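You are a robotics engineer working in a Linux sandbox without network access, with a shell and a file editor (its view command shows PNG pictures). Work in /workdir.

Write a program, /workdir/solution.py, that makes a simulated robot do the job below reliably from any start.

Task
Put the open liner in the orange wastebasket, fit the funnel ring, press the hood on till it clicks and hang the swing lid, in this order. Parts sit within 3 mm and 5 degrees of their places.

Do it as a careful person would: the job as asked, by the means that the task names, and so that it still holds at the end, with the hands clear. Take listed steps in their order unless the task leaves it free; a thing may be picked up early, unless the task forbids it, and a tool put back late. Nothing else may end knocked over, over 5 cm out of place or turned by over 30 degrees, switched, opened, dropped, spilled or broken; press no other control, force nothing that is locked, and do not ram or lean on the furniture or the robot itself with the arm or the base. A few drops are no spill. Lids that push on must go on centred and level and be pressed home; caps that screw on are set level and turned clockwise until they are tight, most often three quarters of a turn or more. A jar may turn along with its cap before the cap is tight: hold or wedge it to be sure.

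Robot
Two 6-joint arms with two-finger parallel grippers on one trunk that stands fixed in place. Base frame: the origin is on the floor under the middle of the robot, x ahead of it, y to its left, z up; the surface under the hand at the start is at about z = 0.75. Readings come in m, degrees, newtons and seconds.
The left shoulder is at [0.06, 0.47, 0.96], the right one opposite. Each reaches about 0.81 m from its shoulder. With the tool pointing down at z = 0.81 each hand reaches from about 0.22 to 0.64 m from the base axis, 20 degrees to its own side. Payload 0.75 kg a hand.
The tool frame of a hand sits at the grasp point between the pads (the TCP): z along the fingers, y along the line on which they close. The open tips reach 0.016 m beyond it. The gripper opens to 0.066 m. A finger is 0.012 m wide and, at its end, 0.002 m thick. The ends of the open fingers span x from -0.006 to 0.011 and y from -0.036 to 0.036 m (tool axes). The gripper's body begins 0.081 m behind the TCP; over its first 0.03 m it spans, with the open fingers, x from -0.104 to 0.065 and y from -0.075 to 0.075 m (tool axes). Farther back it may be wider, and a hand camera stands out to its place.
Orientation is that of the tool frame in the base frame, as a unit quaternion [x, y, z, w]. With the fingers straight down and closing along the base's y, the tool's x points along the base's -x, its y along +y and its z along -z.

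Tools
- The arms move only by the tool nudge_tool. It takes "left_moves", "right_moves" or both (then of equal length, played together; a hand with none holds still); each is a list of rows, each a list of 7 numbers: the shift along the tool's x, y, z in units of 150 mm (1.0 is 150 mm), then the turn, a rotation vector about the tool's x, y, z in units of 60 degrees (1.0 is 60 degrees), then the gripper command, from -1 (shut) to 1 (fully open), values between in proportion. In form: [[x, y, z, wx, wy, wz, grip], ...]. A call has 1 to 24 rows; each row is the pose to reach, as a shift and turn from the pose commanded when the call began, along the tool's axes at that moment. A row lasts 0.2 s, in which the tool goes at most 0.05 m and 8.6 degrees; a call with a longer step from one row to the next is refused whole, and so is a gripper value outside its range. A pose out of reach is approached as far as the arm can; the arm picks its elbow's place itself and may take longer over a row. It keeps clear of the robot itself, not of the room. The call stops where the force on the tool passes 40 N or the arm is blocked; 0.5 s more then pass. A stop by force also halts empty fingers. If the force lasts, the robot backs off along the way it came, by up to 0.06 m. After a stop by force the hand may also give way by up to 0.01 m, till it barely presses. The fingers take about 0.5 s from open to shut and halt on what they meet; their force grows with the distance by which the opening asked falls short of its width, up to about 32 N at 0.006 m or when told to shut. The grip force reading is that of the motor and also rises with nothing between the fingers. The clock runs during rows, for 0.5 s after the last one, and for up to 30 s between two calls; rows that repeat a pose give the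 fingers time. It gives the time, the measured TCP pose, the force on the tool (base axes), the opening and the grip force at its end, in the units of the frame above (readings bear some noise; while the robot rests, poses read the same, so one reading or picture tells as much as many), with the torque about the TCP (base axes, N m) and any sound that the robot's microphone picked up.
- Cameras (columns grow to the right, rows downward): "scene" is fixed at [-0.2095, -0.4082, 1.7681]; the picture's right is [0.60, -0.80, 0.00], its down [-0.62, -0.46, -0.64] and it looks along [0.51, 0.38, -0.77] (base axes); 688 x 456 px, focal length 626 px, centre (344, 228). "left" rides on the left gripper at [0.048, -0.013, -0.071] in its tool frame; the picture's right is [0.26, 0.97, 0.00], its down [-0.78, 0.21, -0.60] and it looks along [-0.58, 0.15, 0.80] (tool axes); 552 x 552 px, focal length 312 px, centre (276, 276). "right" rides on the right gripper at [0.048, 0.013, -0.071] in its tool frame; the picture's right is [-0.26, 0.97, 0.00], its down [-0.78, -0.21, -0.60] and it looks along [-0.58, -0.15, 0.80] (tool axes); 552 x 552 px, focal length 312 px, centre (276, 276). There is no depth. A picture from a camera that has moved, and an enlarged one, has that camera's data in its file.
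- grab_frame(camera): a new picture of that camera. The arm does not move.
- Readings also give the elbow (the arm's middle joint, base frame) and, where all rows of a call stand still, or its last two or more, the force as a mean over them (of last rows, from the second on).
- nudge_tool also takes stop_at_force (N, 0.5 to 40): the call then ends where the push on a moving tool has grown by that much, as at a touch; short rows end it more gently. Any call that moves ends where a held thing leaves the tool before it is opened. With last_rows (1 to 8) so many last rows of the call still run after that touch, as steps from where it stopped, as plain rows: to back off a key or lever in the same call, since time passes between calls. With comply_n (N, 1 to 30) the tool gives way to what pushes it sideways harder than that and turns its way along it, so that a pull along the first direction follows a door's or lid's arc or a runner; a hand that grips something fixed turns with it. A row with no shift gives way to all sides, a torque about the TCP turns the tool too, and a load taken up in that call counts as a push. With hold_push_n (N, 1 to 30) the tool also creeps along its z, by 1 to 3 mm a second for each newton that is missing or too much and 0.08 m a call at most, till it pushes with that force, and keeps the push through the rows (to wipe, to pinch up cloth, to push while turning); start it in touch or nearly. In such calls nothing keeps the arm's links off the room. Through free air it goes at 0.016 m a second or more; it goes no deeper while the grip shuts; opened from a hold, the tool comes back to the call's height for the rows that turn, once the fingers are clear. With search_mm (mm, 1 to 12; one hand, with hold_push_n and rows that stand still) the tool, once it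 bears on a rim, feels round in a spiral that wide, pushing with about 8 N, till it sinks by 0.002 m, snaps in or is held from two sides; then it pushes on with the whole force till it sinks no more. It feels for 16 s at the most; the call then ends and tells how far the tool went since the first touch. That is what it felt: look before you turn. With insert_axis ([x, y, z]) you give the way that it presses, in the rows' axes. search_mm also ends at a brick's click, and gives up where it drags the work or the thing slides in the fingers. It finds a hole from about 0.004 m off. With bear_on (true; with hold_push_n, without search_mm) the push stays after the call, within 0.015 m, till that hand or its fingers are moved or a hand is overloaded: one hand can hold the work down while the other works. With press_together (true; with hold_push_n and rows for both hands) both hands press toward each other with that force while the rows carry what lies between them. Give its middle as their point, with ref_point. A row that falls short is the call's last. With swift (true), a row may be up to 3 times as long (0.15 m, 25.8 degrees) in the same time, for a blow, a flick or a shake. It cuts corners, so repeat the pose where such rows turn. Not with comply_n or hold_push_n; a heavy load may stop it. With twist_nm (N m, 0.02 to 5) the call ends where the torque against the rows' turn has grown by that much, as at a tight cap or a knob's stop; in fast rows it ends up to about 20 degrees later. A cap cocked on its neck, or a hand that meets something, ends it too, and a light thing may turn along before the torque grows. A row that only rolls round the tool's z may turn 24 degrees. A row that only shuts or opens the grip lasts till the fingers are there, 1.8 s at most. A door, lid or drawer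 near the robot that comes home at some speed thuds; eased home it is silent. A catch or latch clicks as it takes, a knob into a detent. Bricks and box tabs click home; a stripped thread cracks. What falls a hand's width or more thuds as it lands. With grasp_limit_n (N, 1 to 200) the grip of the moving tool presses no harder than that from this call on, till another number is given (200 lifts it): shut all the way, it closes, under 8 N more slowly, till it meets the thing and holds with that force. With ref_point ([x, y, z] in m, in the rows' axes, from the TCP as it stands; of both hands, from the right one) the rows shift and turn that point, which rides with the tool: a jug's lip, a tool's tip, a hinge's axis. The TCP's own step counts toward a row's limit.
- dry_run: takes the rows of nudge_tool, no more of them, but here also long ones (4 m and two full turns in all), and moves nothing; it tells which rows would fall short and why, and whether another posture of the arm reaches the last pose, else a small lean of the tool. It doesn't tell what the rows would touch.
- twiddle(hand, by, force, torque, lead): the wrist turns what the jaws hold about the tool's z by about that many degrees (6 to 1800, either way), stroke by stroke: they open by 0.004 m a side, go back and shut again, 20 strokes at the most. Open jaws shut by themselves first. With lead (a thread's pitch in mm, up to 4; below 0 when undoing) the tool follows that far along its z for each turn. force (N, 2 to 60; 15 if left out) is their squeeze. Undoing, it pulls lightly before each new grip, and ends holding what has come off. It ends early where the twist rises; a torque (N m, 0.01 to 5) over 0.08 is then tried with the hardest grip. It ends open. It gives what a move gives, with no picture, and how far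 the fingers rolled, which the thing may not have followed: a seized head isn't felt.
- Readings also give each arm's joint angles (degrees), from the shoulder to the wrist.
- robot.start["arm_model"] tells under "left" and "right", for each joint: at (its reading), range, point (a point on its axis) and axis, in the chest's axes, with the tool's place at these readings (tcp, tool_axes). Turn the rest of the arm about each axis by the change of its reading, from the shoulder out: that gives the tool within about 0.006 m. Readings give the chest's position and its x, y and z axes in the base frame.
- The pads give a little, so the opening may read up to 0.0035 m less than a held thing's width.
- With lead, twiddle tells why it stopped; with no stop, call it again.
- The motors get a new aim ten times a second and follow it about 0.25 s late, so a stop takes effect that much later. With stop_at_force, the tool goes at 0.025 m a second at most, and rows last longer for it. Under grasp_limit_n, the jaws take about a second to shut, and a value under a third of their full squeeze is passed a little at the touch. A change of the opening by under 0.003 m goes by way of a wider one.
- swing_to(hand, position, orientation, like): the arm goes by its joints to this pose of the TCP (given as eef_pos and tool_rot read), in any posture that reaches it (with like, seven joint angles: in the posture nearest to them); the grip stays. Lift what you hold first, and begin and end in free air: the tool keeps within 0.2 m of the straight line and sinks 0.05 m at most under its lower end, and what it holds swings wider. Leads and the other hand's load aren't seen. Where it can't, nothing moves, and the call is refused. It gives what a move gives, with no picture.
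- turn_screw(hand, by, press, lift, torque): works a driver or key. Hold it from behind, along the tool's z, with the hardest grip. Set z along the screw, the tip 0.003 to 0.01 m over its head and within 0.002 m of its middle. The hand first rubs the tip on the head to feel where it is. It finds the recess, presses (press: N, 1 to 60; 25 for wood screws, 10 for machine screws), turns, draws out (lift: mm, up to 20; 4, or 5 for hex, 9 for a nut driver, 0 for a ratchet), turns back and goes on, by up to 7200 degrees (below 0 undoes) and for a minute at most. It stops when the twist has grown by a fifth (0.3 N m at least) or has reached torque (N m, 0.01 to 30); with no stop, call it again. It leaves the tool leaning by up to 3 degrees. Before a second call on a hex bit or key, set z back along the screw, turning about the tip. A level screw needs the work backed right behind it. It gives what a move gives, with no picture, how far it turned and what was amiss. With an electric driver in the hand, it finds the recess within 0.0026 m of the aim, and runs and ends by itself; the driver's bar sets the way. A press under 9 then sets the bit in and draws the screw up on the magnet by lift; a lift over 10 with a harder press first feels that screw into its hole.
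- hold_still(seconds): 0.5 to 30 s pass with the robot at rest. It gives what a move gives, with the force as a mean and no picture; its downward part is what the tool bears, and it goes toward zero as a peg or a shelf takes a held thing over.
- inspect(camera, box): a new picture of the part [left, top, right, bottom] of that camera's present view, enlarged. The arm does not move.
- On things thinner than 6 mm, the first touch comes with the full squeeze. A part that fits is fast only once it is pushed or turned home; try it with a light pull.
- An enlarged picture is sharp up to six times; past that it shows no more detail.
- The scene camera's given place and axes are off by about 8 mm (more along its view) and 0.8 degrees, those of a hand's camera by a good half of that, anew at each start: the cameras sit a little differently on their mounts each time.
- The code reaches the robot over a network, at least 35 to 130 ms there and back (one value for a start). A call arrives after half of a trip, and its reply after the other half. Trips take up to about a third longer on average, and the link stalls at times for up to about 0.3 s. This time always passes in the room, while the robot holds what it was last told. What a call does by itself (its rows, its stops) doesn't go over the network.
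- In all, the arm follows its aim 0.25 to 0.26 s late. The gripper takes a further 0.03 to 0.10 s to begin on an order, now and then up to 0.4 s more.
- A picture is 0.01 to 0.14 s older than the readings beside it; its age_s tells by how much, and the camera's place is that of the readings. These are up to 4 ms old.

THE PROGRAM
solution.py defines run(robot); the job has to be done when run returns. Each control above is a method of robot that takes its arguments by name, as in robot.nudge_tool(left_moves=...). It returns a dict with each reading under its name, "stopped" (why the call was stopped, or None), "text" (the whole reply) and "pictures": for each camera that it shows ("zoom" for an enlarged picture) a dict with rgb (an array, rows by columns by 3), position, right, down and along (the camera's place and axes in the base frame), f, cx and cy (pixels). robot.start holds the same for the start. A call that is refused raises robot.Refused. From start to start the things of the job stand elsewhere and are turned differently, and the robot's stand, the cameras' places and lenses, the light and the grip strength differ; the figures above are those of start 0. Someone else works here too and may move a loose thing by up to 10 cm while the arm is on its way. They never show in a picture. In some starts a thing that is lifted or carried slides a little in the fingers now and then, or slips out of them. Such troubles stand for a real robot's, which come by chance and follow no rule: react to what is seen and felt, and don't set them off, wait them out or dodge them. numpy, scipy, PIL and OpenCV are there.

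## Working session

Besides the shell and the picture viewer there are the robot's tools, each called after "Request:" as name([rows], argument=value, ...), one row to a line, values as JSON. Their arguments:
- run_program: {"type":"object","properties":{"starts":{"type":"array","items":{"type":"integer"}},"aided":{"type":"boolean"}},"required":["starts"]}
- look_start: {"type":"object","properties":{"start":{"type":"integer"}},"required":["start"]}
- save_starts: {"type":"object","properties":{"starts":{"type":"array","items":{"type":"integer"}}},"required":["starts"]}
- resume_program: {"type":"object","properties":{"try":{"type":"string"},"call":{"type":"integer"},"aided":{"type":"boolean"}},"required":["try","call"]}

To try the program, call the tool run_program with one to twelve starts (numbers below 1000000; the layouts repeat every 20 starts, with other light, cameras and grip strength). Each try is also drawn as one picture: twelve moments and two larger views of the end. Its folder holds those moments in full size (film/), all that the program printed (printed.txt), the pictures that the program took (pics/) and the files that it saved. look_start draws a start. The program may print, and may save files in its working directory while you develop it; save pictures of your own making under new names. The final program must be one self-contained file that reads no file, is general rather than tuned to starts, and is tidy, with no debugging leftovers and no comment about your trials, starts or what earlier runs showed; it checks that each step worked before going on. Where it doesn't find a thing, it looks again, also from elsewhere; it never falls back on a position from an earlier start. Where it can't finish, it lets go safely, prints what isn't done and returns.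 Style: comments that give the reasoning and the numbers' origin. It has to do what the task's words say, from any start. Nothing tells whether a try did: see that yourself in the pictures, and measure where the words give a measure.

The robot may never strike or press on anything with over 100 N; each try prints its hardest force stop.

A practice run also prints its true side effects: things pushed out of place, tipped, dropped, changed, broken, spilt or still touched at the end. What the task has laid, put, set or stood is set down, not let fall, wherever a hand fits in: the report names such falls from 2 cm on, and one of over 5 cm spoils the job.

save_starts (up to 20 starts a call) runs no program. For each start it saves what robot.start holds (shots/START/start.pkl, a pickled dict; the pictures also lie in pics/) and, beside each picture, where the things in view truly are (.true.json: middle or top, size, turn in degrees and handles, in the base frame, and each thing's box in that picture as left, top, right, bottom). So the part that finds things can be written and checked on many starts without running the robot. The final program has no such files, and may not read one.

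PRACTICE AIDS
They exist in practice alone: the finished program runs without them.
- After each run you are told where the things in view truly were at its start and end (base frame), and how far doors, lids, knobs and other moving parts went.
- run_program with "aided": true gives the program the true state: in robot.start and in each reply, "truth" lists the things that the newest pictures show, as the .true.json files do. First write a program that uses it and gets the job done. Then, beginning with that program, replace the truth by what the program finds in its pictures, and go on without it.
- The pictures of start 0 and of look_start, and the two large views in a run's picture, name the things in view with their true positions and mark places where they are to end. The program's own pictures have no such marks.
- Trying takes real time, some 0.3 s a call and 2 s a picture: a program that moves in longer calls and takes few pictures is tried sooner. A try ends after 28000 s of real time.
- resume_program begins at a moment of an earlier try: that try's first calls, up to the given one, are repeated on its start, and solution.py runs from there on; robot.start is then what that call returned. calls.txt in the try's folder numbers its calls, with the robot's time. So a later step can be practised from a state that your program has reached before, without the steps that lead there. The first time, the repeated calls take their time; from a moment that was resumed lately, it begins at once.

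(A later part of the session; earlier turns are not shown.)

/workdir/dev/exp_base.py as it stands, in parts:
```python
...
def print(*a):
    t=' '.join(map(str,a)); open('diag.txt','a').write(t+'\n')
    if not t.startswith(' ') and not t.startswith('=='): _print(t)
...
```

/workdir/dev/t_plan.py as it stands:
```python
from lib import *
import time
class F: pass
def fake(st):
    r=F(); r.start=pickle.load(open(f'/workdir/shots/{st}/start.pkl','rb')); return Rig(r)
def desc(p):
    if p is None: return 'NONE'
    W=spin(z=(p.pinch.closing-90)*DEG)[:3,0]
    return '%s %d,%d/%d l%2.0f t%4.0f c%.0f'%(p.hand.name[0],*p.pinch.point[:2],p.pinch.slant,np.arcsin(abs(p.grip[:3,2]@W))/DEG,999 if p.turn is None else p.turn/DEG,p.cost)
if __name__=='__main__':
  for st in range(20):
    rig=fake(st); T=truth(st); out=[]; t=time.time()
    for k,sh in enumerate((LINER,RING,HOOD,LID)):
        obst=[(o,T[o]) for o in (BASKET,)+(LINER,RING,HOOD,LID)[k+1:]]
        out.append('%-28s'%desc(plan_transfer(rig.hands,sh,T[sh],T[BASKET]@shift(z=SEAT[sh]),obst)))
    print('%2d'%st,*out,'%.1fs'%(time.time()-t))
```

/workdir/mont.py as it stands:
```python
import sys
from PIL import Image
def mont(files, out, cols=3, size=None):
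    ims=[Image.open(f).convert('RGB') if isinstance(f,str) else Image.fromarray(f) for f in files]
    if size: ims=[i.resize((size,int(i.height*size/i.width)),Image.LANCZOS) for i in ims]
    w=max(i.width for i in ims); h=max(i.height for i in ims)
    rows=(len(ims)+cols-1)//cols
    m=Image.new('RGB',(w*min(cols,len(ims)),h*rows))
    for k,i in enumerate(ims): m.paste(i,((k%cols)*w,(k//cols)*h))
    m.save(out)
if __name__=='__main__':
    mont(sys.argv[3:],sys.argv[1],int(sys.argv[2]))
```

```bash
cd /workdir; sed -n 270,300p src/f_job.py; cat dev/exp12.py; cat dev/exp_base.py; cat dev/dev.py; cat dev/s.sh dev/d.sh; cat dev/sub.py; cat dev/see.py; ls runs dev
```

```text
            fits.append((agreement(watching, part, bodies), agreement(watching, stack, bodies), part.pose, stack.pose))
            notes = (notes if len(fits) > 1 else []) + [(sum(fits[-1][:2]), len(fits), " ".join("%.2f/%d" % p.support(b, bodies) for p in pictures for b in bodies), "cam", fmt(offset(cameras[-1], pictures[-1].camera.pose)), "basket", fmt(offset(self.basket, stack.pose)))]  #D
            if any(share > (0.76 if len(fits) < 3 else 0.66) and below > 0.55 for share, below, _, _ in fits):
                break
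        *shares, frame, basket = max(fits, key=lambda entry: entry[0] + entry[1])
        print("  fit %d of" % len(fits), *max(notes)[1:]); keep(self, shape, pictures, cameras, starts, basket_doubt, frame, basket)  #D
        tint = max(colour_share(picture, Body(frame, FIXED, shape), [Body(basket, FIXED, self.stack)]) for picture in watching)
        print("  tint %.2f" % tint)  #D
        if shares[0] < 0.5 or shares[1] < 0.38 or tint < 0.27:
            raise Trouble(f"the {shape.name} and the basket do not show as they should")
        self.basket = basket
        return frame

    def measure_held(self, basket_doubt=UNTOUCHED, doubt=ROUGHLY):
        """As measure, for the part in the hand, which may have swung or slid about the pinch."""
        self.check_grip()
        plan, tool = self.plan, self.plan.hand.tool()
        pinch, frame = apply(tool @ TIP, (0, 0, -8 * MM)), tool @ self.in_hand
        # It droops about the pinched wall, by giving way, and swings about the closing line, by slipping.
        axis = unit(np.cross((0, 0, 1), tool[:3, 1])) * np.sign(tool[:3, 1] @ (frame[:3, 3] - pinch))
        starts = [about(pinch, axis * droop * DEG) @ frame for droop in (0, 7, -7, 14, 21)]
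        starts += [shift(z=-6 * MM) @ start for start in starts[:2]]
        starts += [about(pinch, tool[:3, 1] * swing * DEG) @ frame for swing in (-10, 10, -20, 20)]
        held = self.measure(plan.shape, starts[:1] if doubt is TRACKED else starts, basket_doubt, doubt)
        self.in_hand = inverse(plan.hand.tool()) @ held
        print("  in hand", fmt(offset(inverse(plan.grip), self.in_hand)), "at", fmt(offset(same_way(self.seat(plan.shape, self.basket), held), held)), plan.hand.width()); tru(self.rig.reading, plan.shape)  #D
        return held

    def tools_in(self):
        """The held part's poses on its way in, and the tool poses that bring it there."""
        plan, shape, tool = self.plan, self.plan.shape, self.plan.hand.tool()
def T(job,shape,label):
    job.rig.rest(); print('  --',label); tru(job.rig.reading,shape)
def ring_release(job,pre,post,rise):
    hand,plan=job.plan.hand,job.plan
    T(job,RING,'start')
    tool=hand.tool(); lower=-np.sign(tool[2,1]); out=unit(tool[:3,1]*lower*(1,1,0)); axis=np.cross(out,(0,0,1))
    print('  slant %.1f'%(np.arcsin(abs(tool[2,1]))/DEG), 'tip', (apply(inverse(job.basket)@tool@TIP,(0,0,0))/MM).round(1))
    if pre:
        hand.follow(about(apply(tool@TIP,(0,0,-plan.pinch.slant*0.4*MM)),axis*pre*DEG)@tool); T(job,RING,'pre')
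    hand.grip(hand.width()+7*MM); T(job,RING,'open')
    tool=hand.tool()
    if post:
        edge=apply(tool@TIP,(0,lower*hand.width()/2,-0.016))
        hand.follow(shift(z=2*MM)@about(edge,axis*post*DEG)@tool); T(job,RING,'post')
    way=out*np.cos(rise*DEG)+np.array([0,0,np.sin(rise*DEG)])
    tool=hand.tool()
    for d in (8,16,26):
        hand.follow(shift(*way*d*MM)@tool); T(job,RING,'out %d'%d)
def liner_release(job):
    hand,plan=job.plan.hand,job.plan
    T(job,LINER,'start')
    grip=inverse(job.in_hand); pinch=apply(grip@TIP,(0,0,-5*MM))
    across=np.array([plan.pinch.closing==0,plan.pinch.closing==90,0]); out=unit(pinch*across)
    tilt=np.arcsin(grip[2,1]*np.sign(grip[:3,1]@out))
    for slant in np.arange(3,16,3)*DEG:
        g=about(pinch,np.cross(out,(0,0,1))*(slant-tilt))@grip
        if over_rim(shift(z=SEAT[LINER])@g,5*MM)>4*MM: break
    print('  tilt %.1f slant %.1f over %.1f'%(tilt/DEG,slant/DEG,over_rim(shift(z=SEAT[LINER])@g,5*MM)/MM),(pinch/MM).round(1))
    held=hand.tool()@job.in_hand
    job.in_hand=inverse(g)
    x,y=-out[:2]; low=tipped((58*x,44.3*y,0),-1.5*x,-1.5*y)
    for k in range(4):
        seat=same_way(job.seat(LINER,job.basket),held)
        hand.land(seat@low@inverse(job.in_hand))
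        held=job.measure_held(NUDGED if k==0 else UNTOUCHED,TRACKED)
        miss=offset(same_way(job.seat(LINER,job.basket),held)@low,held); print('  miss',fmt(miss))
        if np.abs(miss[:2]).max()<1.2*MM*(1+k/4): break
    seat=same_way(job.seat(LINER,job.basket),held)
    hand.follow(shift(z=-2*MM)@seat@inverse(job.in_hand)); T(job,LINER,'pressed')
    hand.grip(hand.width()+3*MM); T(job,LINER,'open')
    closing=hand.tool()[:3,1]; way=unit((0,0,1)-closing*closing[2])
    hand.follow(shift(*0.024*way)@hand.tool()); T(job,LINER,'out')
def ring2(job):
    hand,plan=job.plan.hand,job.plan
    tool=hand.tool(); s=np.arcsin(abs(tool[2,1])); w=hand.width()
    for k in range(6):
        hand.grip(w+7*MM*(k+1)); T(job,RING,'open %d'%k)
        hand.follow(shift(z=(k+1)*(3.5*np.sin(s)+1)*MM)@tool); T(job,RING,'up %.1f'%((hand.tool()-tool)[2,3]/MM))
    hand.follow(shift(z=0.02)@hand.tool()); T(job,RING,'out')
def liner0(job):
    hand=job.plan.hand
    T(job,LINER,'start'); hand.grip(hand.width()+2.5*MM); T(job,LINER,'open %s'%hand.width())
    closing=hand.tool()[:3,1]; way=unit((0,0,1)-closing*closing[2]); tool=hand.tool()
    for d in (6,12,24,39):
        hand.follow(shift(*d*MM*way)@tool); T(job,LINER,'out %d'%d)
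def main(robot):
    job,_=resume(robot,('027_start124',74),('027_start124',134),('027_start113',90),('027_start122',131),('027_start120',141),('027_start124',564),('026_start119',156))
    if job.plan.shape is RING: ring2(job)
    else: liner_release(job)

import pickle as _pk, time
_print=print
def print(*a):
    t=' '.join(map(str,a)); open('diag.txt','a').write(t+'\n')
    if not t.startswith(' ') and not t.startswith('=='): _print(t)
class Log:
    """Development wrapper: records every call."""
    def __init__(s, robot):
        s._r = robot; s.start = robot.start; s.Refused = robot.Refused; s.log = [('start', {}, robot.start)]
    def __getattr__(s, name):
        def call(**kw):
            r = getattr(s._r, name)(**kw); s.log.append((name, kw, r))
            if r.get('heard') or r.get('stopped'): print('  !!', len(s.log)-1, name, r.get('heard'), r.get('stopped'))
            return r
        return call
    def save(s): _pk.dump(s.log, open('log.pkl', 'wb'))
def toolT(s,h): return pose(s[h+'_eef_pos'],Rotation.from_quat(s[h+'_tool_rot']).as_rotvec())
_run = run
def run(robot):
    np.set_printoptions(suppress=True, linewidth=200)
    robot = Log(robot)
    try: main(robot)
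    finally: robot.save(); _pk.dump(KEPT, open('meas.pkl','wb')); print('cpu', round(time.process_time()))
def fmt(v): return '[%s | %s]'%(' '.join('%.1f'%x for x in v[:3]/MM),' '.join('%.1f'%x for x in v[3:]/DEG))
def show(name,T): print(name, (T[:3,3]/MM).round(1), (Rotation.from_matrix(T[:3,:3]).as_euler('xyz')/DEG).round(1))
TN={'liner':'open liner','funnel ring':'funnel ring','hood':'basket hood','swing lid':'swing lid'}
def tru(r,shape):
    T={t['name']:t for t in r.get('truth',[])}; t=T.get(TN[shape.name]); b=T.get('orange wastebasket')
    if t and b:
        d=spin(z=-b['yaw']*DEG)[:3,:3]@(np.array(t['centre'])-b['centre'])/MM
        print('   TRUE',shape.name,d.round(1),'yaw',(t['yaw']-b['yaw']+90)%180-90 if 'yaw' in t else '','tilt',t.get('tilt',''),b['tilt'],t.get('top_z',''),'basket',b['centre'],b['yaw'])
def desc(p):
    if p is None: return 'NONE'
    W=spin(z=(p.pinch.closing-90)*DEG)[:3,0]
    return '%s %d,%d/%d l%2.0f t%4.0f c%.0f'%(p.hand.name[0],*p.pinch.point[:2],p.pinch.slant,np.arcsin(abs(p.grip[:3,2]@W))/DEG,999 if p.turn is None else p.turn/DEG,p.cost)
KEPT=[]
def keep(job,shape,pictures,cameras,starts,doubt,frame,basket):
    KEPT.append(dict(shape=shape.name,pics=[(dict(rgb=p.rgb,f=p.focal,cx=p.centre[0]+.5,cy=p.centre[1]+.5),c,p.screens,p.camera.pose,p.camera.doubt) for p,c in zip(pictures,cameras)],
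        starts=starts,doubt=doubt,prior=job.basket,frame=frame,basket=basket,fitted={s.name:f for s,f in job.fitted.items()},truth=job.rig.reading.get('truth'),call=len(job.rig.robot.log),
        tool=job.rig.other(job.observer).tool(),held=job.plan is not None))
import io as _io
STATES=[]
class _P(_pk.Pickler):
    def persistent_id(s,o):
        if isinstance(o,Log): return 'ROBOT'
        if isinstance(o,type) and globals().get(o.__name__) is o: return o.__name__
        if isinstance(o,Shape):
            for n in ('BASKET','LINER','RING','HOOD','LID'):
                if globals()[n] is o: return n
def checkpoint(job,label,args):
    b=_io.BytesIO(); _P(b).dump((job,args)); r=job.rig.robot
    k=len(r.log)-1+r.__dict__.get("base",0); STATES.append((k,label,b.getvalue())); print("  @",k,label)
def restore(robot,run,call,label=None):
    class U(_pk.Unpickler):
        def persistent_load(s,n): return robot if n=='ROBOT' else globals()[n]
    robot.start=_pk.load(open('/workdir/runs/%s/states.pkl'%run,'rb'))[0]; _START.append(robot.start)
    return U(_io.BytesIO([b for c,l,b in _pk.load(open('/workdir/runs/%s/states.pkl'%run,'rb'))[1] if c==call and label in (None,l)][-1])).load()
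def _wrap(name):
    f=getattr(Job,name)
    def g(s,*a): checkpoint(s,name,a); return f(s,*a)
    setattr(Job,name,g)
for _n in ('complete','pick','insert','release','inspect','press','take_stock'): _wrap(_n)
_run2=run
def run(robot):
    try: _run2(robot)
    finally: _pk.dump((_START[0] if _START else robot.start,STATES),open('states.pkl','wb'))
_START=[]
def resume(robot,*cands):
    def gap(c): return abs(float(open('/workdir/runs/%s/calls.txt'%c[0]).read().split('\n')[c[1]-1].split()[1])-robot.start['time_s'])
    c=min(cands,key=gap); print('resumed',c,'%.2f'%gap(c)); now=robot.start
    job,args=restore(robot,*c); robot.base=c[1]
    if 'left_eef_pos' in now: job.rig.reading=now
    return job,args
main = _run
#!/bin/bash
# s.sh RUN... : summary
for r in "$@"; do echo "#### $r"; grep -v 'seen \|relocate\|  post\|landed\|  @\|confirm\|  fit \|tint\|width' /workdir/runs/$r/diag.txt | awk '/in hand/{skip=1;next} /TRUE/{if(skip){skip=0;next}} /  miss/{n++;next} /  push/{skip=1;p=$0;next} {if(n){printf "(%d looks)",n;n=0}; if(p){print p;p=""}; print}' | sed 's/ basket \[0\.[0-9]*, .*//; s/  */ /g' | cut -c1-150; done
#!/bin/bash
# d.sh RUN FROM TO : diagnostics between two headings
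sed -n "/^== $2/,/^== ${3:-zzz}/p" /workdir/runs/$1/diag.txt | grep -v 'seen \|relocate\|confirm\|  post\|landed' | sed 's/ basket \[0\.[0-9]*, .*//; s/  */ /g' | cut -c1-170
def sub(p,*pairs):
    p='/workdir/src/'+p; s=open(p).read()
    for a,b in zip(pairs[::2],pairs[1::2]):
        assert s.count(a)==1,(p,s.count(a),a)
        s=s.replace(a,b)
    open(p,'w').write(s)
def method(p,name,new):
    """replaces a def (to the next def/section of the same or lower indent)"""
    import re
    p='/workdir/src/'+p; s=open(p).read()
    m=re.search(r'^( *)def %s\(.*?(?=\n\n(?:\n|\1(?:def |# ---))|\Z)'%name,s,re.S|re.M); assert m,name
    open(p,'w').write(s[:m.start()]+new.strip('\n')+s[m.end():]+('\n' if m.end()==len(s) else ''))
from lib import *
ims=[]
for a in sys.argv[1:]:
    run,k=a.split(':'); m=meas(run)[int(k)]
    pics,bodies=scene(m)
    ims+=[draw(p,bodies) for p in pics]
mont(ims,'/workdir/v/see.png',4 if len(ims)>4 else 2,size=None if len(ims)<=4 else 480)
dev:
ba.pkl
ba.py
ba2.py
body.pkl
cand.pkl
d.sh
dev.py
e.sh
exp1.py
exp10.py
exp11.py
exp12.py
exp2.py
exp3.py
exp4.py
exp5.py
exp6.py
exp7.py
exp8.py
exp9.py
exp_base.py
fitfinger.py
fitshape.py
geo0.py
held.py
lib.py
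oldstates.py
plot.py
s.sh
see.py
sub.py
t1.py
t2.py
t3.py
t_113.py
t_body.py
t_body2.py
t_cand.py
t_cand2.py
t_chain.py
t_chain2.py
t_chain3.py
t_creep.py
t_edge.py
t_err.py
t_err2.py
t_find.py
t_flat.py
t_fric.py
t_lean.py
t_liner.py
t_meas.py
t_nudge.py
t_plan.py
t_read.py
t_rec.py
t_reloc.py
t_rest.py
t_ring.py
t_ring2.py
t_route.py
t_scale.py
t_steps.py
t_steps2.py
t_steps3.py
t_still.py
t_still2.py
t_tint.py
t_tint2.py

runs:
002_start7
003_start14
003_start16
004_start0
004_start1
004_start4
004_start9
005_start0
005_start9
006_start1
006_start11
007_start1
007_start12
008_start0
008_start2
009_start0
009_start2
010_start0
011_start0
012_start0
012_start16
013_start0
013_start16
013_start2
013_start4
014_start0
014_start11
014_start16
014_start2
014_start5
014_start7
014_start8
014_start9
015_start11
015_start16
015_start2
015_start9
016_start0
016_start1
016_start7
016_start9
017_start0
017_start12
017_start7
017_start9
018_start0
018_start12
018_start7
018_start9
019_start0
020_start3
020_start6
021_start0
021_start12
021_start7
021_start9
022_start9
023_start9
024_start100
024_start107
024_start112
025_start112
026_start113
026_start115
026_start118
026_start119
027_start113
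027_start120
027_start121
027_start122
027_start123
027_start124
028_start124
029_start122
030_start122
031_start124
032_start124
```

```bash
cd /workdir; grep -l "left the tool" runs/*/diag.txt runs/*/printed.txt 2>/dev/null; grep -H "left the tool\|not in the fingers\|thud" runs/*/diag.txt | cut -c1-200; cat dev/t_nudge.py; cat dev/t_route.py; cat dev/lib.py; nproc
```

```text
runs/014_start9/diag.txt
runs/023_start9/diag.txt
runs/014_start9/printed.txt
runs/023_start9/printed.txt
runs/014_start9/diag.txt:  !! 68 nudge_tool None stopped in row 9 (right hand): the held thing left the tool; the commanded pose is now the measured one
runs/014_start9/diag.txt:TROUBLE the right arm was stopped: stopped in row 9 (right hand): the held thing left the tool; the commanded pose is now the measured one
runs/021_start12/diag.txt:Trouble: the liner is not in the fingers.
runs/021_start7/diag.txt:Trouble: the liner is not in the fingers.
runs/023_start9/diag.txt:  !! 50 nudge_tool None stopped in row 18 (left hand): the held thing left the tool; the commanded pose is now the measured one
runs/023_start9/diag.txt:Trouble: a move ended early (stopped in row 18 (left hand): the held thing left the tool; the commanded pose is now the measured one).
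runs/024_start112/diag.txt:Trouble: the liner is not in the fingers.
runs/027_start121/diag.txt:Trouble: the funnel ring is not in the fingers.
runs/027_start121/diag.txt:  !! 103 nudge_tool thud None
from lib import *
for st in range(20):
    start=pickle.load(open(f'/workdir/shots/{st}/start.pkl','rb'))
    class R: pass
    R.start=start; rig=Rig(R); B=truth(st)[BASKET]; out=[]
    for q in range(4):
        l,w=np.roll(RING.size[:2],q); wall=B@spin(z=q*np.pi/2)@shift(0,w,.143); c=plan_nudge(rig.hands,wall)
        out.append('NONE' if c is None else '%s l%3.0f s%2.0f e%3.0f'%(c[0].name[0],np.arcsin(c[1][:3,2]@wall[:3,0])/DEG,-np.arcsin(c[1][:3,2]@wall[:3,1])/DEG,(c[0].linkage.solve(c[1])[2]-c[0].linkage.crank)/DEG))
    print(st,B[:2,3].round(2),' | '.join(out))
from t_plan import *
from multiprocessing import Pool
def one(st):
    rig=fake(st); T=truth(st); out=[]; t=time.time(); front=min(apply(f,s.points)[:,0].min() for s,f in T.items())
    for k,sh in enumerate(ORDER):
        obst=[(o,T[o]) for o in (BASKET,)+ORDER[k+1:]]
        r=plan_route(rig.hands,sh,T[sh],T[BASKET]@shift(z=SEAT[sh]),obst,[T[o][:2,3] for o in ORDER[:k+1]],front)
        if len(r)!=1 or r[0].cost>11 or sh is LINER: out.append(sh.name[-5:]+' '+' + '.join(map(desc,r)))
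        if r:
            plan=r[-1]; hand=plan.hand; shape=sh; basket=T[BASKET]; ob=rig.other(hand)
            hover = raised(plan.goal, TRAVEL[shape]) if shape is LINER else shift(z=0.02) @ plan.goal
            way = carry_path(plan)[5:] + [plan.goal]
            busy = np.concatenate([np.r_[arm_points(hand, hand.linkage.angles(frame @ plan.grip)), apply(frame, shape.points[::20])] for frame in way])
            height, elevations = (0.18, (25, 35)) if shape is LINER else (0.16, (35, 55))
            sc=([Body(hover, FIXED, shape), Body(basket, FIXED, BASKET)], apply(basket, (0, 0, height)), elevations, busy, [apply(hover @ plan.grip, gripper_surface(0.005))])
            view = plan_view(ob, *sc, (hover @ plan.grip @ hand.mount)[:3, 3])
            if view is None: out.append(sh.name+' NOVIEW'); continue
            v2=plan_view(ob,*sc,(view@ob.mount)[:3,3],ob.linkage.angles(view))
            a=0 if v2 is None else np.arccos(unit((view@ob.mount)[:3,3]-sc[1])@unit((v2@ob.mount)[:3,3]-sc[1]))/DEG
            if a<40: out.append('%s views %d'%(sh.name[-5:],a))
    P=plan_press(rig.hands,T[BASKET]@shift(z=SEAT[HOOD]))
    out.append('press '+('NONE' if P is None else '%d,%d l%d,%d'%(*(inverse(T[BASKET])@P[0]@TIP)[:2,3]/MM,*(np.arccos(-p[2,2])/DEG+.5 for p in P))))
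    return '%2d '%st+' | '.join(out)+' %.0fs'%(time.time()-t)
if __name__=='__main__':
    with Pool(2) as p:
        for l in p.imap(one,list(map(int,sys.argv[1:])) or range(20)): print(l)
import glob,sys,pickle,json
sys.path.insert(0,'/workdir')
exec(compile(''.join(open(f).read() for f in sorted(glob.glob('/workdir/src/[a-z]_*.py'))),'core','exec'))
from mont import mont
def fmt(v): return '[%s | %s]'%(' '.join('%.1f'%x for x in v[:3]/MM),' '.join('%.1f'%x for x in v[3:]/DEG))
NAMES={'funnel ring':RING,'swing lid':LID,'basket hood':HOOD,'orange wastebasket':BASKET,'open liner':LINER}
def truth(st):
    return {NAMES[t['name']]:pose(t['centre'][:2]+[.75],(0,0,t.get('yaw',93)*DEG)) for t in json.load(open(f'/workdir/shots/{st%20}/pics/000_scene.true.json'))['things'] if t['name'] in NAMES}
def toolT(s,h): return pose(s[h+'_eef_pos'],Rotation.from_quat(s[h+'_tool_rot']).as_rotvec())
def draw(pic,parts,z=1,gamma=.75,screens=False):
    im=np.uint8(255*(pic.rgb/255)**gamma)
    if screens:
        for s in pic.screens:
            cv2.drawContours(im,cv2.findContours(pic.paint(s),cv2.RETR_LIST,cv2.CHAIN_APPROX_NONE)[0],-1,(255,0,255),1)
    if z!=1: im=cv2.resize(im,None,fx=z,fy=z,interpolation=cv2.INTER_CUBIC if z>1 else cv2.INTER_AREA)
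    for b in parts:
        P,n,f,w,c=pic.edges(b,parts,3)
        U=pic.pixels(apply(inverse(pic.camera.pose)@b.pose,P))
        for u,ww,m in zip(U,w,dot(U-f,n)):
            u=np.round((u+.5)*z-.5).astype(int); im[u[1]:u[1]+1+(z>1),u[0]:u[0]+1+(z>1)]=(0,255,0) if ww>0 and abs(m)<1.3 else (0,160,255)
    return im
np.set_printoptions(suppress=True,linewidth=200)
def show(name,T): print(name,(T[:3,3]/MM).round(1),(Rotation.from_matrix(T[:3,:3]).as_euler('xyz')/DEG).round(1))
class Replay:
    """Shots of a logged run; .at(k) makes the rig see shot k."""
    def __init__(s,run):
        s.log=pickle.load(open(glob.glob(f'/workdir/runs/{run}*/log.pkl')[0],'rb')); s.start=s.log[0][2]; s.shots=[]; rd=s.start
        for i,(n,kw,r) in enumerate(s.log):
            if n in('grab_frame','inspect'): s.shots.append((i,kw['camera'],r,rd))
            elif 'left_eef_pos' in r: rd=r
        s.rig=Rig(s)
    def at(s,k,zoom=False):
        i,c,s.r,s.rig.reading=s.shots[k]
        if c=='scene': return None,None
        h=s.rig.hands[HANDS.index(c)]
        return h,s.rig.picture(h,around=apply(h.tool(),(0,0,.2)) if 'zoom' in s.r['pictures'] else None)
    def grab_frame(s,**k): return s.r
    inspect=grab_frame
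SH={s.name:s for s in (BASKET,LINER,RING,HOOD,LID)}
def meas(run):
    return pickle.load(open(glob.glob(f'/workdir/runs/{run}/meas.pkl')[0],'rb'))
def scene(m,final=True):
    """pictures and bodies of a kept measurement"""
    pics=[Picture(d,Body(c1 if final else c0,dd),sc) for k,(d,c0,sc,c1,dd) in enumerate(m["pics"])]
    stack=BASKET
    for n,f in m['fitted'].items(): stack=stack.joined(SH[n],f)
    return pics,(Body(m['frame'],ROUGHLY,SH[m['shape']]),Body(m['basket'] if final else m['prior'],m['doubt'],stack))
2
```

```bash
cd /workdir; for r in 014_start9 023_start9 021_start12 021_start7 024_start112 027_start121; do echo "#### $r"; grep -B6 -A3 "left the tool\|not in the fingers" runs/$r/diag.txt | grep -v "seen\|relocate" | head -14 | cut -c1-170; done; ls runs/023_start9 runs/014_start9
```

```text
#### 014_start9
  confirm 1.00/218 [-1.0 0.3 0.3 | 0.0 -0.1 0.0]
  confirm 0.99/158 [-0.2 -0.4 0.3 | -0.1 0.0 0.0]
  landed [-0.7 -0.6 -0.2 | -0.1 0.1 -0.0]
  width 0.0086 32.8
  !! 68 nudge_tool None stopped in row 9 (right hand): the held thing left the tool; the commanded pose is now the measured one
TROUBLE the right arm was stopped: stopped in row 9 (right hand): the held thing left the tool; the commanded pose is now the measured one
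cpu 24
#### 023_start9
  confirm 0.91/162 [-1.7 -0.2 0.3 | -0.0 0.1 -0.0]
  confirm 0.91/149 [-0.5 -0.0 -0.0 | -0.0 0.1 -0.1]
  landed [-0.4 0.8 0.1 | -0.0 -0.1 0.0]
  width 0.0048 33.3
  !! 50 nudge_tool None stopped in row 18 (left hand): the held thing left the tool; the commanded pose is now the measured one
Trouble: a move ended early (stopped in row 18 (left hand): the held thing left the tool; the commanded pose is now the measured one).
  @ 297 take_stock
  @ 297 release
  resync [-1.88306074  1.16269209 -0.34642598  1.47325662  0.59672829 -1.29392791]
#### 021_start12
  confirm 0.61/160 [-1.4 1.3 0.1 | 0.9 0.3 -0.4]
  confirm 0.65/160 [-1.0 1.3 1.2 | 1.7 1.0 0.0]
  confirm 0.62/93 [0.0 0.4 0.3 | 0.2 -0.0 0.1]
  confirm 0.62/91 [-4.5 0.8 -0.3 | 0.4 -0.2 0.4]
  landed [-0.1 -1.3 0.5 | -0.3 0.1 -0.1]
  width 0.0 18.0
Trouble: the liner is not in the fingers.
#### 021_start7
  confirm 0.71/327 [1.7 -1.0 2.1 | -0.1 -0.5 -0.4]
  confirm 0.73/279 [-0.8 0.7 -1.0 | -0.0 0.6 0.4]
  confirm 0.72/279 [-0.8 0.7 -0.9 | -0.0 0.6 0.5]
  confirm 0.81/196 [-0.3 1.0 1.0 | 0.2 0.2 -0.1]
  landed [0.3 -1.3 0.9 | 0.2 -0.2 0.0]
  width 0.0 17.2
Trouble: the liner is not in the fingers.
#### 024_start112
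  confirm 0.81/334 [0.6 1.8 1.1 | 0.1 0.4 -0.6]
  confirm 0.79/279 [0.2 0.2 0.6 | -0.3 0.0 -0.3]
  confirm 0.79/278 [0.1 0.2 1.5 | -0.3 -0.0 -0.3]
  confirm 0.82/196 [-0.1 0.3 0.3 | 0.1 0.0 0.1]
  landed [-0.2 0.5 1.3 | 0.1 0.0 0.0]
  width 0.0 13.3
Trouble: the liner is not in the fingers.
  @ 134 take_stock
  @ 134 release
#### 027_start121
  confirm 0.97/238 [-0.2 0.1 0.1 | 0.2 0.2 -0.1]
  confirm 0.93/192 [0.5 0.1 0.6 | -0.1 -0.1 -0.0]
  landed [0.3 -1.0 0.9 | -0.0 0.1 0.1]
  width 0.0075 24.7
Trouble: the funnel ring is not in the fingers.
  @ 102 take_stock
  @ 102 release
  !! 103 nudge_tool thud None
runs/014_start9:
calls.txt
diag.txt
film
film.png
log.pkl
pics
printed.txt
solution.py

runs/023_start9:
calls.txt
diag.txt
film
film.png
log.pkl
meas.pkl
pics
printed.txt
solution.py
states.pkl
```

```bash
cd /workdir; python3 - <<'E'
import pickle
L=pickle.load(open('runs/027_start121/log.pkl','rb'))
for i in range(94,108):
    n,kw,r=L[i]
    if 'right_eef_pos' in r: print(i,n,r['time_s'],r['right_eef_pos'],r['right_gripper_width'],r['right_grasp_force'],r.get('heard'),[ (t['centre'],t.get('tilt')) for t in r.get('truth',[]) if 'ring' in t['name']])
E
grep "^==\|Trouble" runs/027_start121/diag.txt; grep "^==\|Trouble" runs/023_start9/diag.txt; tail -20 runs/023_start9/printed.txt
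```

```text
95 nudge_tool 181.6 [0.3548, -0.2449, 0.8091] 0.0232 0.0 None [([0.388, -0.171, 0.762], 0)]
97 nudge_tool 184.3 [0.3584, -0.2349, 0.7926] 0.0232 0.0 None [([0.388, -0.171, 0.762], 0)]
98 nudge_tool 186.8 [0.3628, -0.2241, 0.7769] 0.0232 0.0 None [([0.388, -0.171, 0.762], 0)]
100 nudge_tool 188.7 [0.3628, -0.223, 0.7782] 0.0075 24.7 None [([0.387, -0.171, 0.763], 0)]
101 nudge_tool 190.6 [0.3611, -0.2256, 0.8122] 0.006 25.1 None [([0.386, -0.179, 0.775], 22)]
102 nudge_tool 193.9 [0.3644, -0.2336, 0.9912] 0.002 24.8 None [([0.386, -0.203, 0.924], 59)]
103 nudge_tool 195.6 [0.364, -0.2337, 0.9938] 0.01 0.0 thud [([0.379, -0.219, 0.762], 0)]
104 nudge_tool 199.0 [0.3636, -0.2496, 1.0111] 0.01 0.0 None [([0.379, -0.219, 0.762], 0)]
105 nudge_tool 200.2 [0.3609, -0.2599, 1.0148] 0.01 0.0 None [([0.379, -0.219, 0.762], 0)]
106 nudge_tool 203.1 [0.2376, -0.4517, 1.1409] 0.019 0.1 None [([0.379, -0.219, 0.762], 0)]
107 nudge_tool 206.1 [0.2361, -0.4531, 1.1407] 0.019 0.1 None [([0.379, -0.219, 0.762], 0)]
== liner ['l 60,35/0 l 0 t  31 c3'] 47.1
== funnel ring ['r 20,52/30 l 8 t -55 c9'] 158.5
Trouble: the funnel ring is not in the fingers.
== funnel ring ['r 0,50/35 l16 t 999 c10'] 243.5
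== nudge left 5.4 [1.5 -33.0 16.2 | 25.1 0.0 178.2] 346.0
== nudge left 2.6 [1.5 -33.0 16.2 | 25.1 0.0 178.2] 397.0
== hood ['r 61,0/0 l16 t 133 c2'] 447.3
== swing lid ['l 0,0/0 l16 t  38 c5'] 617.8
== swing lid ['l 0,0/0 l16 t-302 c6'] 614.4
Trouble: a move ended early (stopped in row 18 (left hand): the held thing left the tool; the commanded pose is now the measured one).
Trouble: the swing lid is not to be seen.
resumed ('022_start9', 247) 0.10
Trouble: a move ended early (stopped in row 18 (left hand): the held thing left the tool; the commanded pose is now the measured one).
Trouble: the swing lid is not to be seen.
giving up the swing lid is not in place after 2 tries
cpu 37
```

View /workdir/runs/023_start9/film.png

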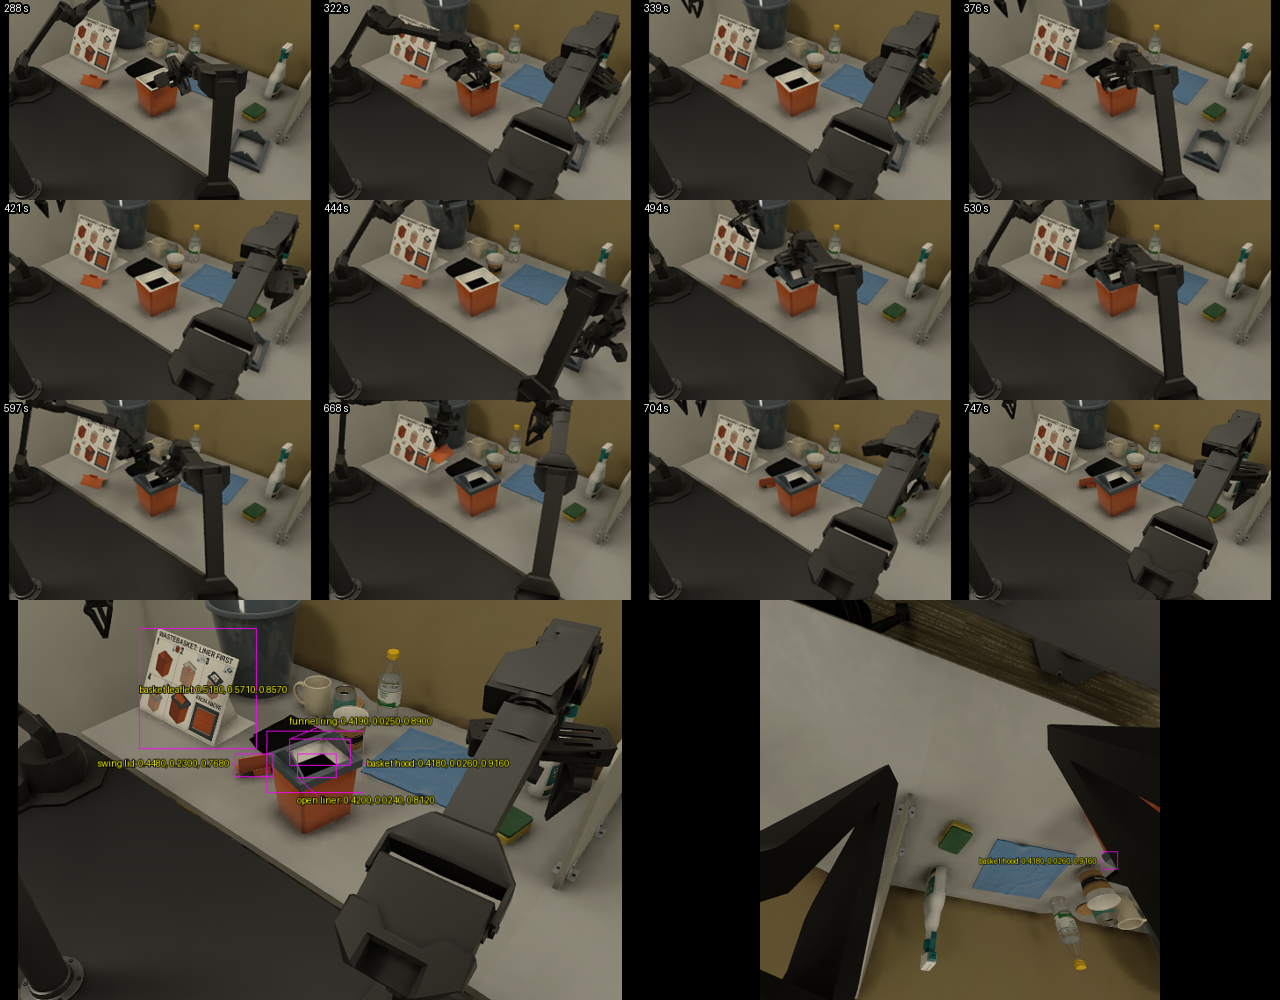

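```bash
cd /workdir; for r in runs/02[0-7]*; do [ -f $r/diag.txt ] && awk -v r=$(basename $r) '/^== /{on=($2=="funnel"); if(on){d=$0; w=""; n=0}} on&&/  width/{w=$2" "$3} on&&/in hand/&&n==0{n=1; print r, substr(d,16,32), w, "->", $0}' $r/diag.txt; done | sed 's/  */ /g' | cut -c1-190
```

```text
021_start0 ['r 0,47/40 l 0 t 999 c18'] 168. 0.0048 31.6 -> in hand [-0.0 -6.0 -5.7 | -12.2 0.2 -0.8] at [-2.8 -5.4 96.3 | -12.2 1.2 -1.2] 0.0039
021_start9 ['r 0,47/40 l 0 t 76 c3'] 188.0 0.0048 32.9 -> in hand [1.3 1.3 -11.0 | 12.5 0.4 0.0] at [2.6 1.8 90.5 | 12.3 0.5 -0.2] 0.0038
024_start107 ['r 65,0/30 l24 t -46 c15'] 300. 0.0079 32.8 -> in hand [-17.5 -3.9 -31.9 | -0.5 29.1 0.8] at [-17.7 -2.6 64.9 | -1.3 29.3 0.5] 0.0052
024_start112 ['r 0,47/40 l16 t -12 c12'] 434. 0.0051 33.3 -> in hand [1.5 -1.3 -12.8 | -13.1 -0.4 1.3] at [2.2 -1.9 78.6 | -13.5 -0.7 1.9] 0.004
026_start115 ['r 65,20/30 l 8 t -15 c7'] 258. 0.0073 32.9 -> in hand [-6.3 -4.4 -31.5 | -0.4 30.1 -1.4] at [-3.2 -8.2 65.8 | -1.4 30.7 -1.1] 0.0049
026_start118 ['r 0,50/35 l 0 t 98 c3'] 233.3 0.0059 31.1 -> in hand [2.0 4.7 -14.9 | 18.2 0.2 0.1] at [2.0 8.1 83.8 | 18.2 0.7 -0.0] 0.0041
026_start119 ['r 60,0/40 l 0 t -65 c13'] 216. 0.0048 33.3 -> in hand [-4.9 -4.3 -12.0 | 0.1 12.0 0.4] at [-3.4 -2.8 83.0 | 0.1 12.6 0.1] 0.0037
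027_start113 ['r 0,50/35 l16 t 999 c8'] 565.6 0.0067 32.5 -> in hand [2.8 5.4 -25.7 | 23.4 -1.1 0.3] at [4.9 6.3 71.3 | 23.8 -0.8 0.8] 0.005
027_start120 ['r 0,47/40 l 0 t 999 c18'] 168. 0.0046 33.4 -> in hand [2.4 -4.0 -11.3 | -13.2 -0.5 -0.6] at [-1.3 -3.4 92.1 | -13.1 0.5 -1.9] 0.0041
027_start120 ['l 60,0/40 l 0 t -0 c1'] 631.7 0.0086 33.4 -> in hand [11.7 -2.3 -22.6 | -1.8 -13.8 2.4] at [12.5 -0.3 75.0 | 0.7 -15.6 1.4] 0.0038
027_start121 ['r 0,50/35 l16 t 999 c10'] 243. 0.006 24.6 -> in hand [3.9 10.7 -15.9 | 18.2 0.5 1.3] at [8.4 11.6 84.9 | 17.9 0.7 1.8] 0.0043
027_start122 ['r 0,47/40 l 0 t 29 c3'] 155.2 0.0049 28.9 -> in hand [-1.9 7.6 -10.0 | 11.5 0.1 -0.9] at [0.2 3.9 88.7 | 11.5 0.1 -1.0] 0.0038
027_start124 ['r 65,0/30 l 8 t 999 c20'] 401. 0.0076 22.2 -> in hand [21.8 1.4 -33.0 | 1.6 -30.7 -1.2] at [21.3 3.9 57.4 | 1.7 -31.2 -2.2] 0.005
027_start124 ['l 0,47/40 l 0 t 0 c0'] 520.3 0.0052 22.0 -> in hand [0.1 -10.3 -13.8 | -9.8 -1.4 -1.0] at [0.7 -9.0 76.3 | -14.3 -0.3 -0.9] 0.0039
027_start124 ['r 0,47/40 l 0 t -0 c0'] 983.0 0.0068 22.2 -> in hand [2.6 8.0 -12.6 | 12.3 -1.0 1.0] at [4.5 10.1 77.2 | 18.0 2.0 -0.2] 0.0041
```

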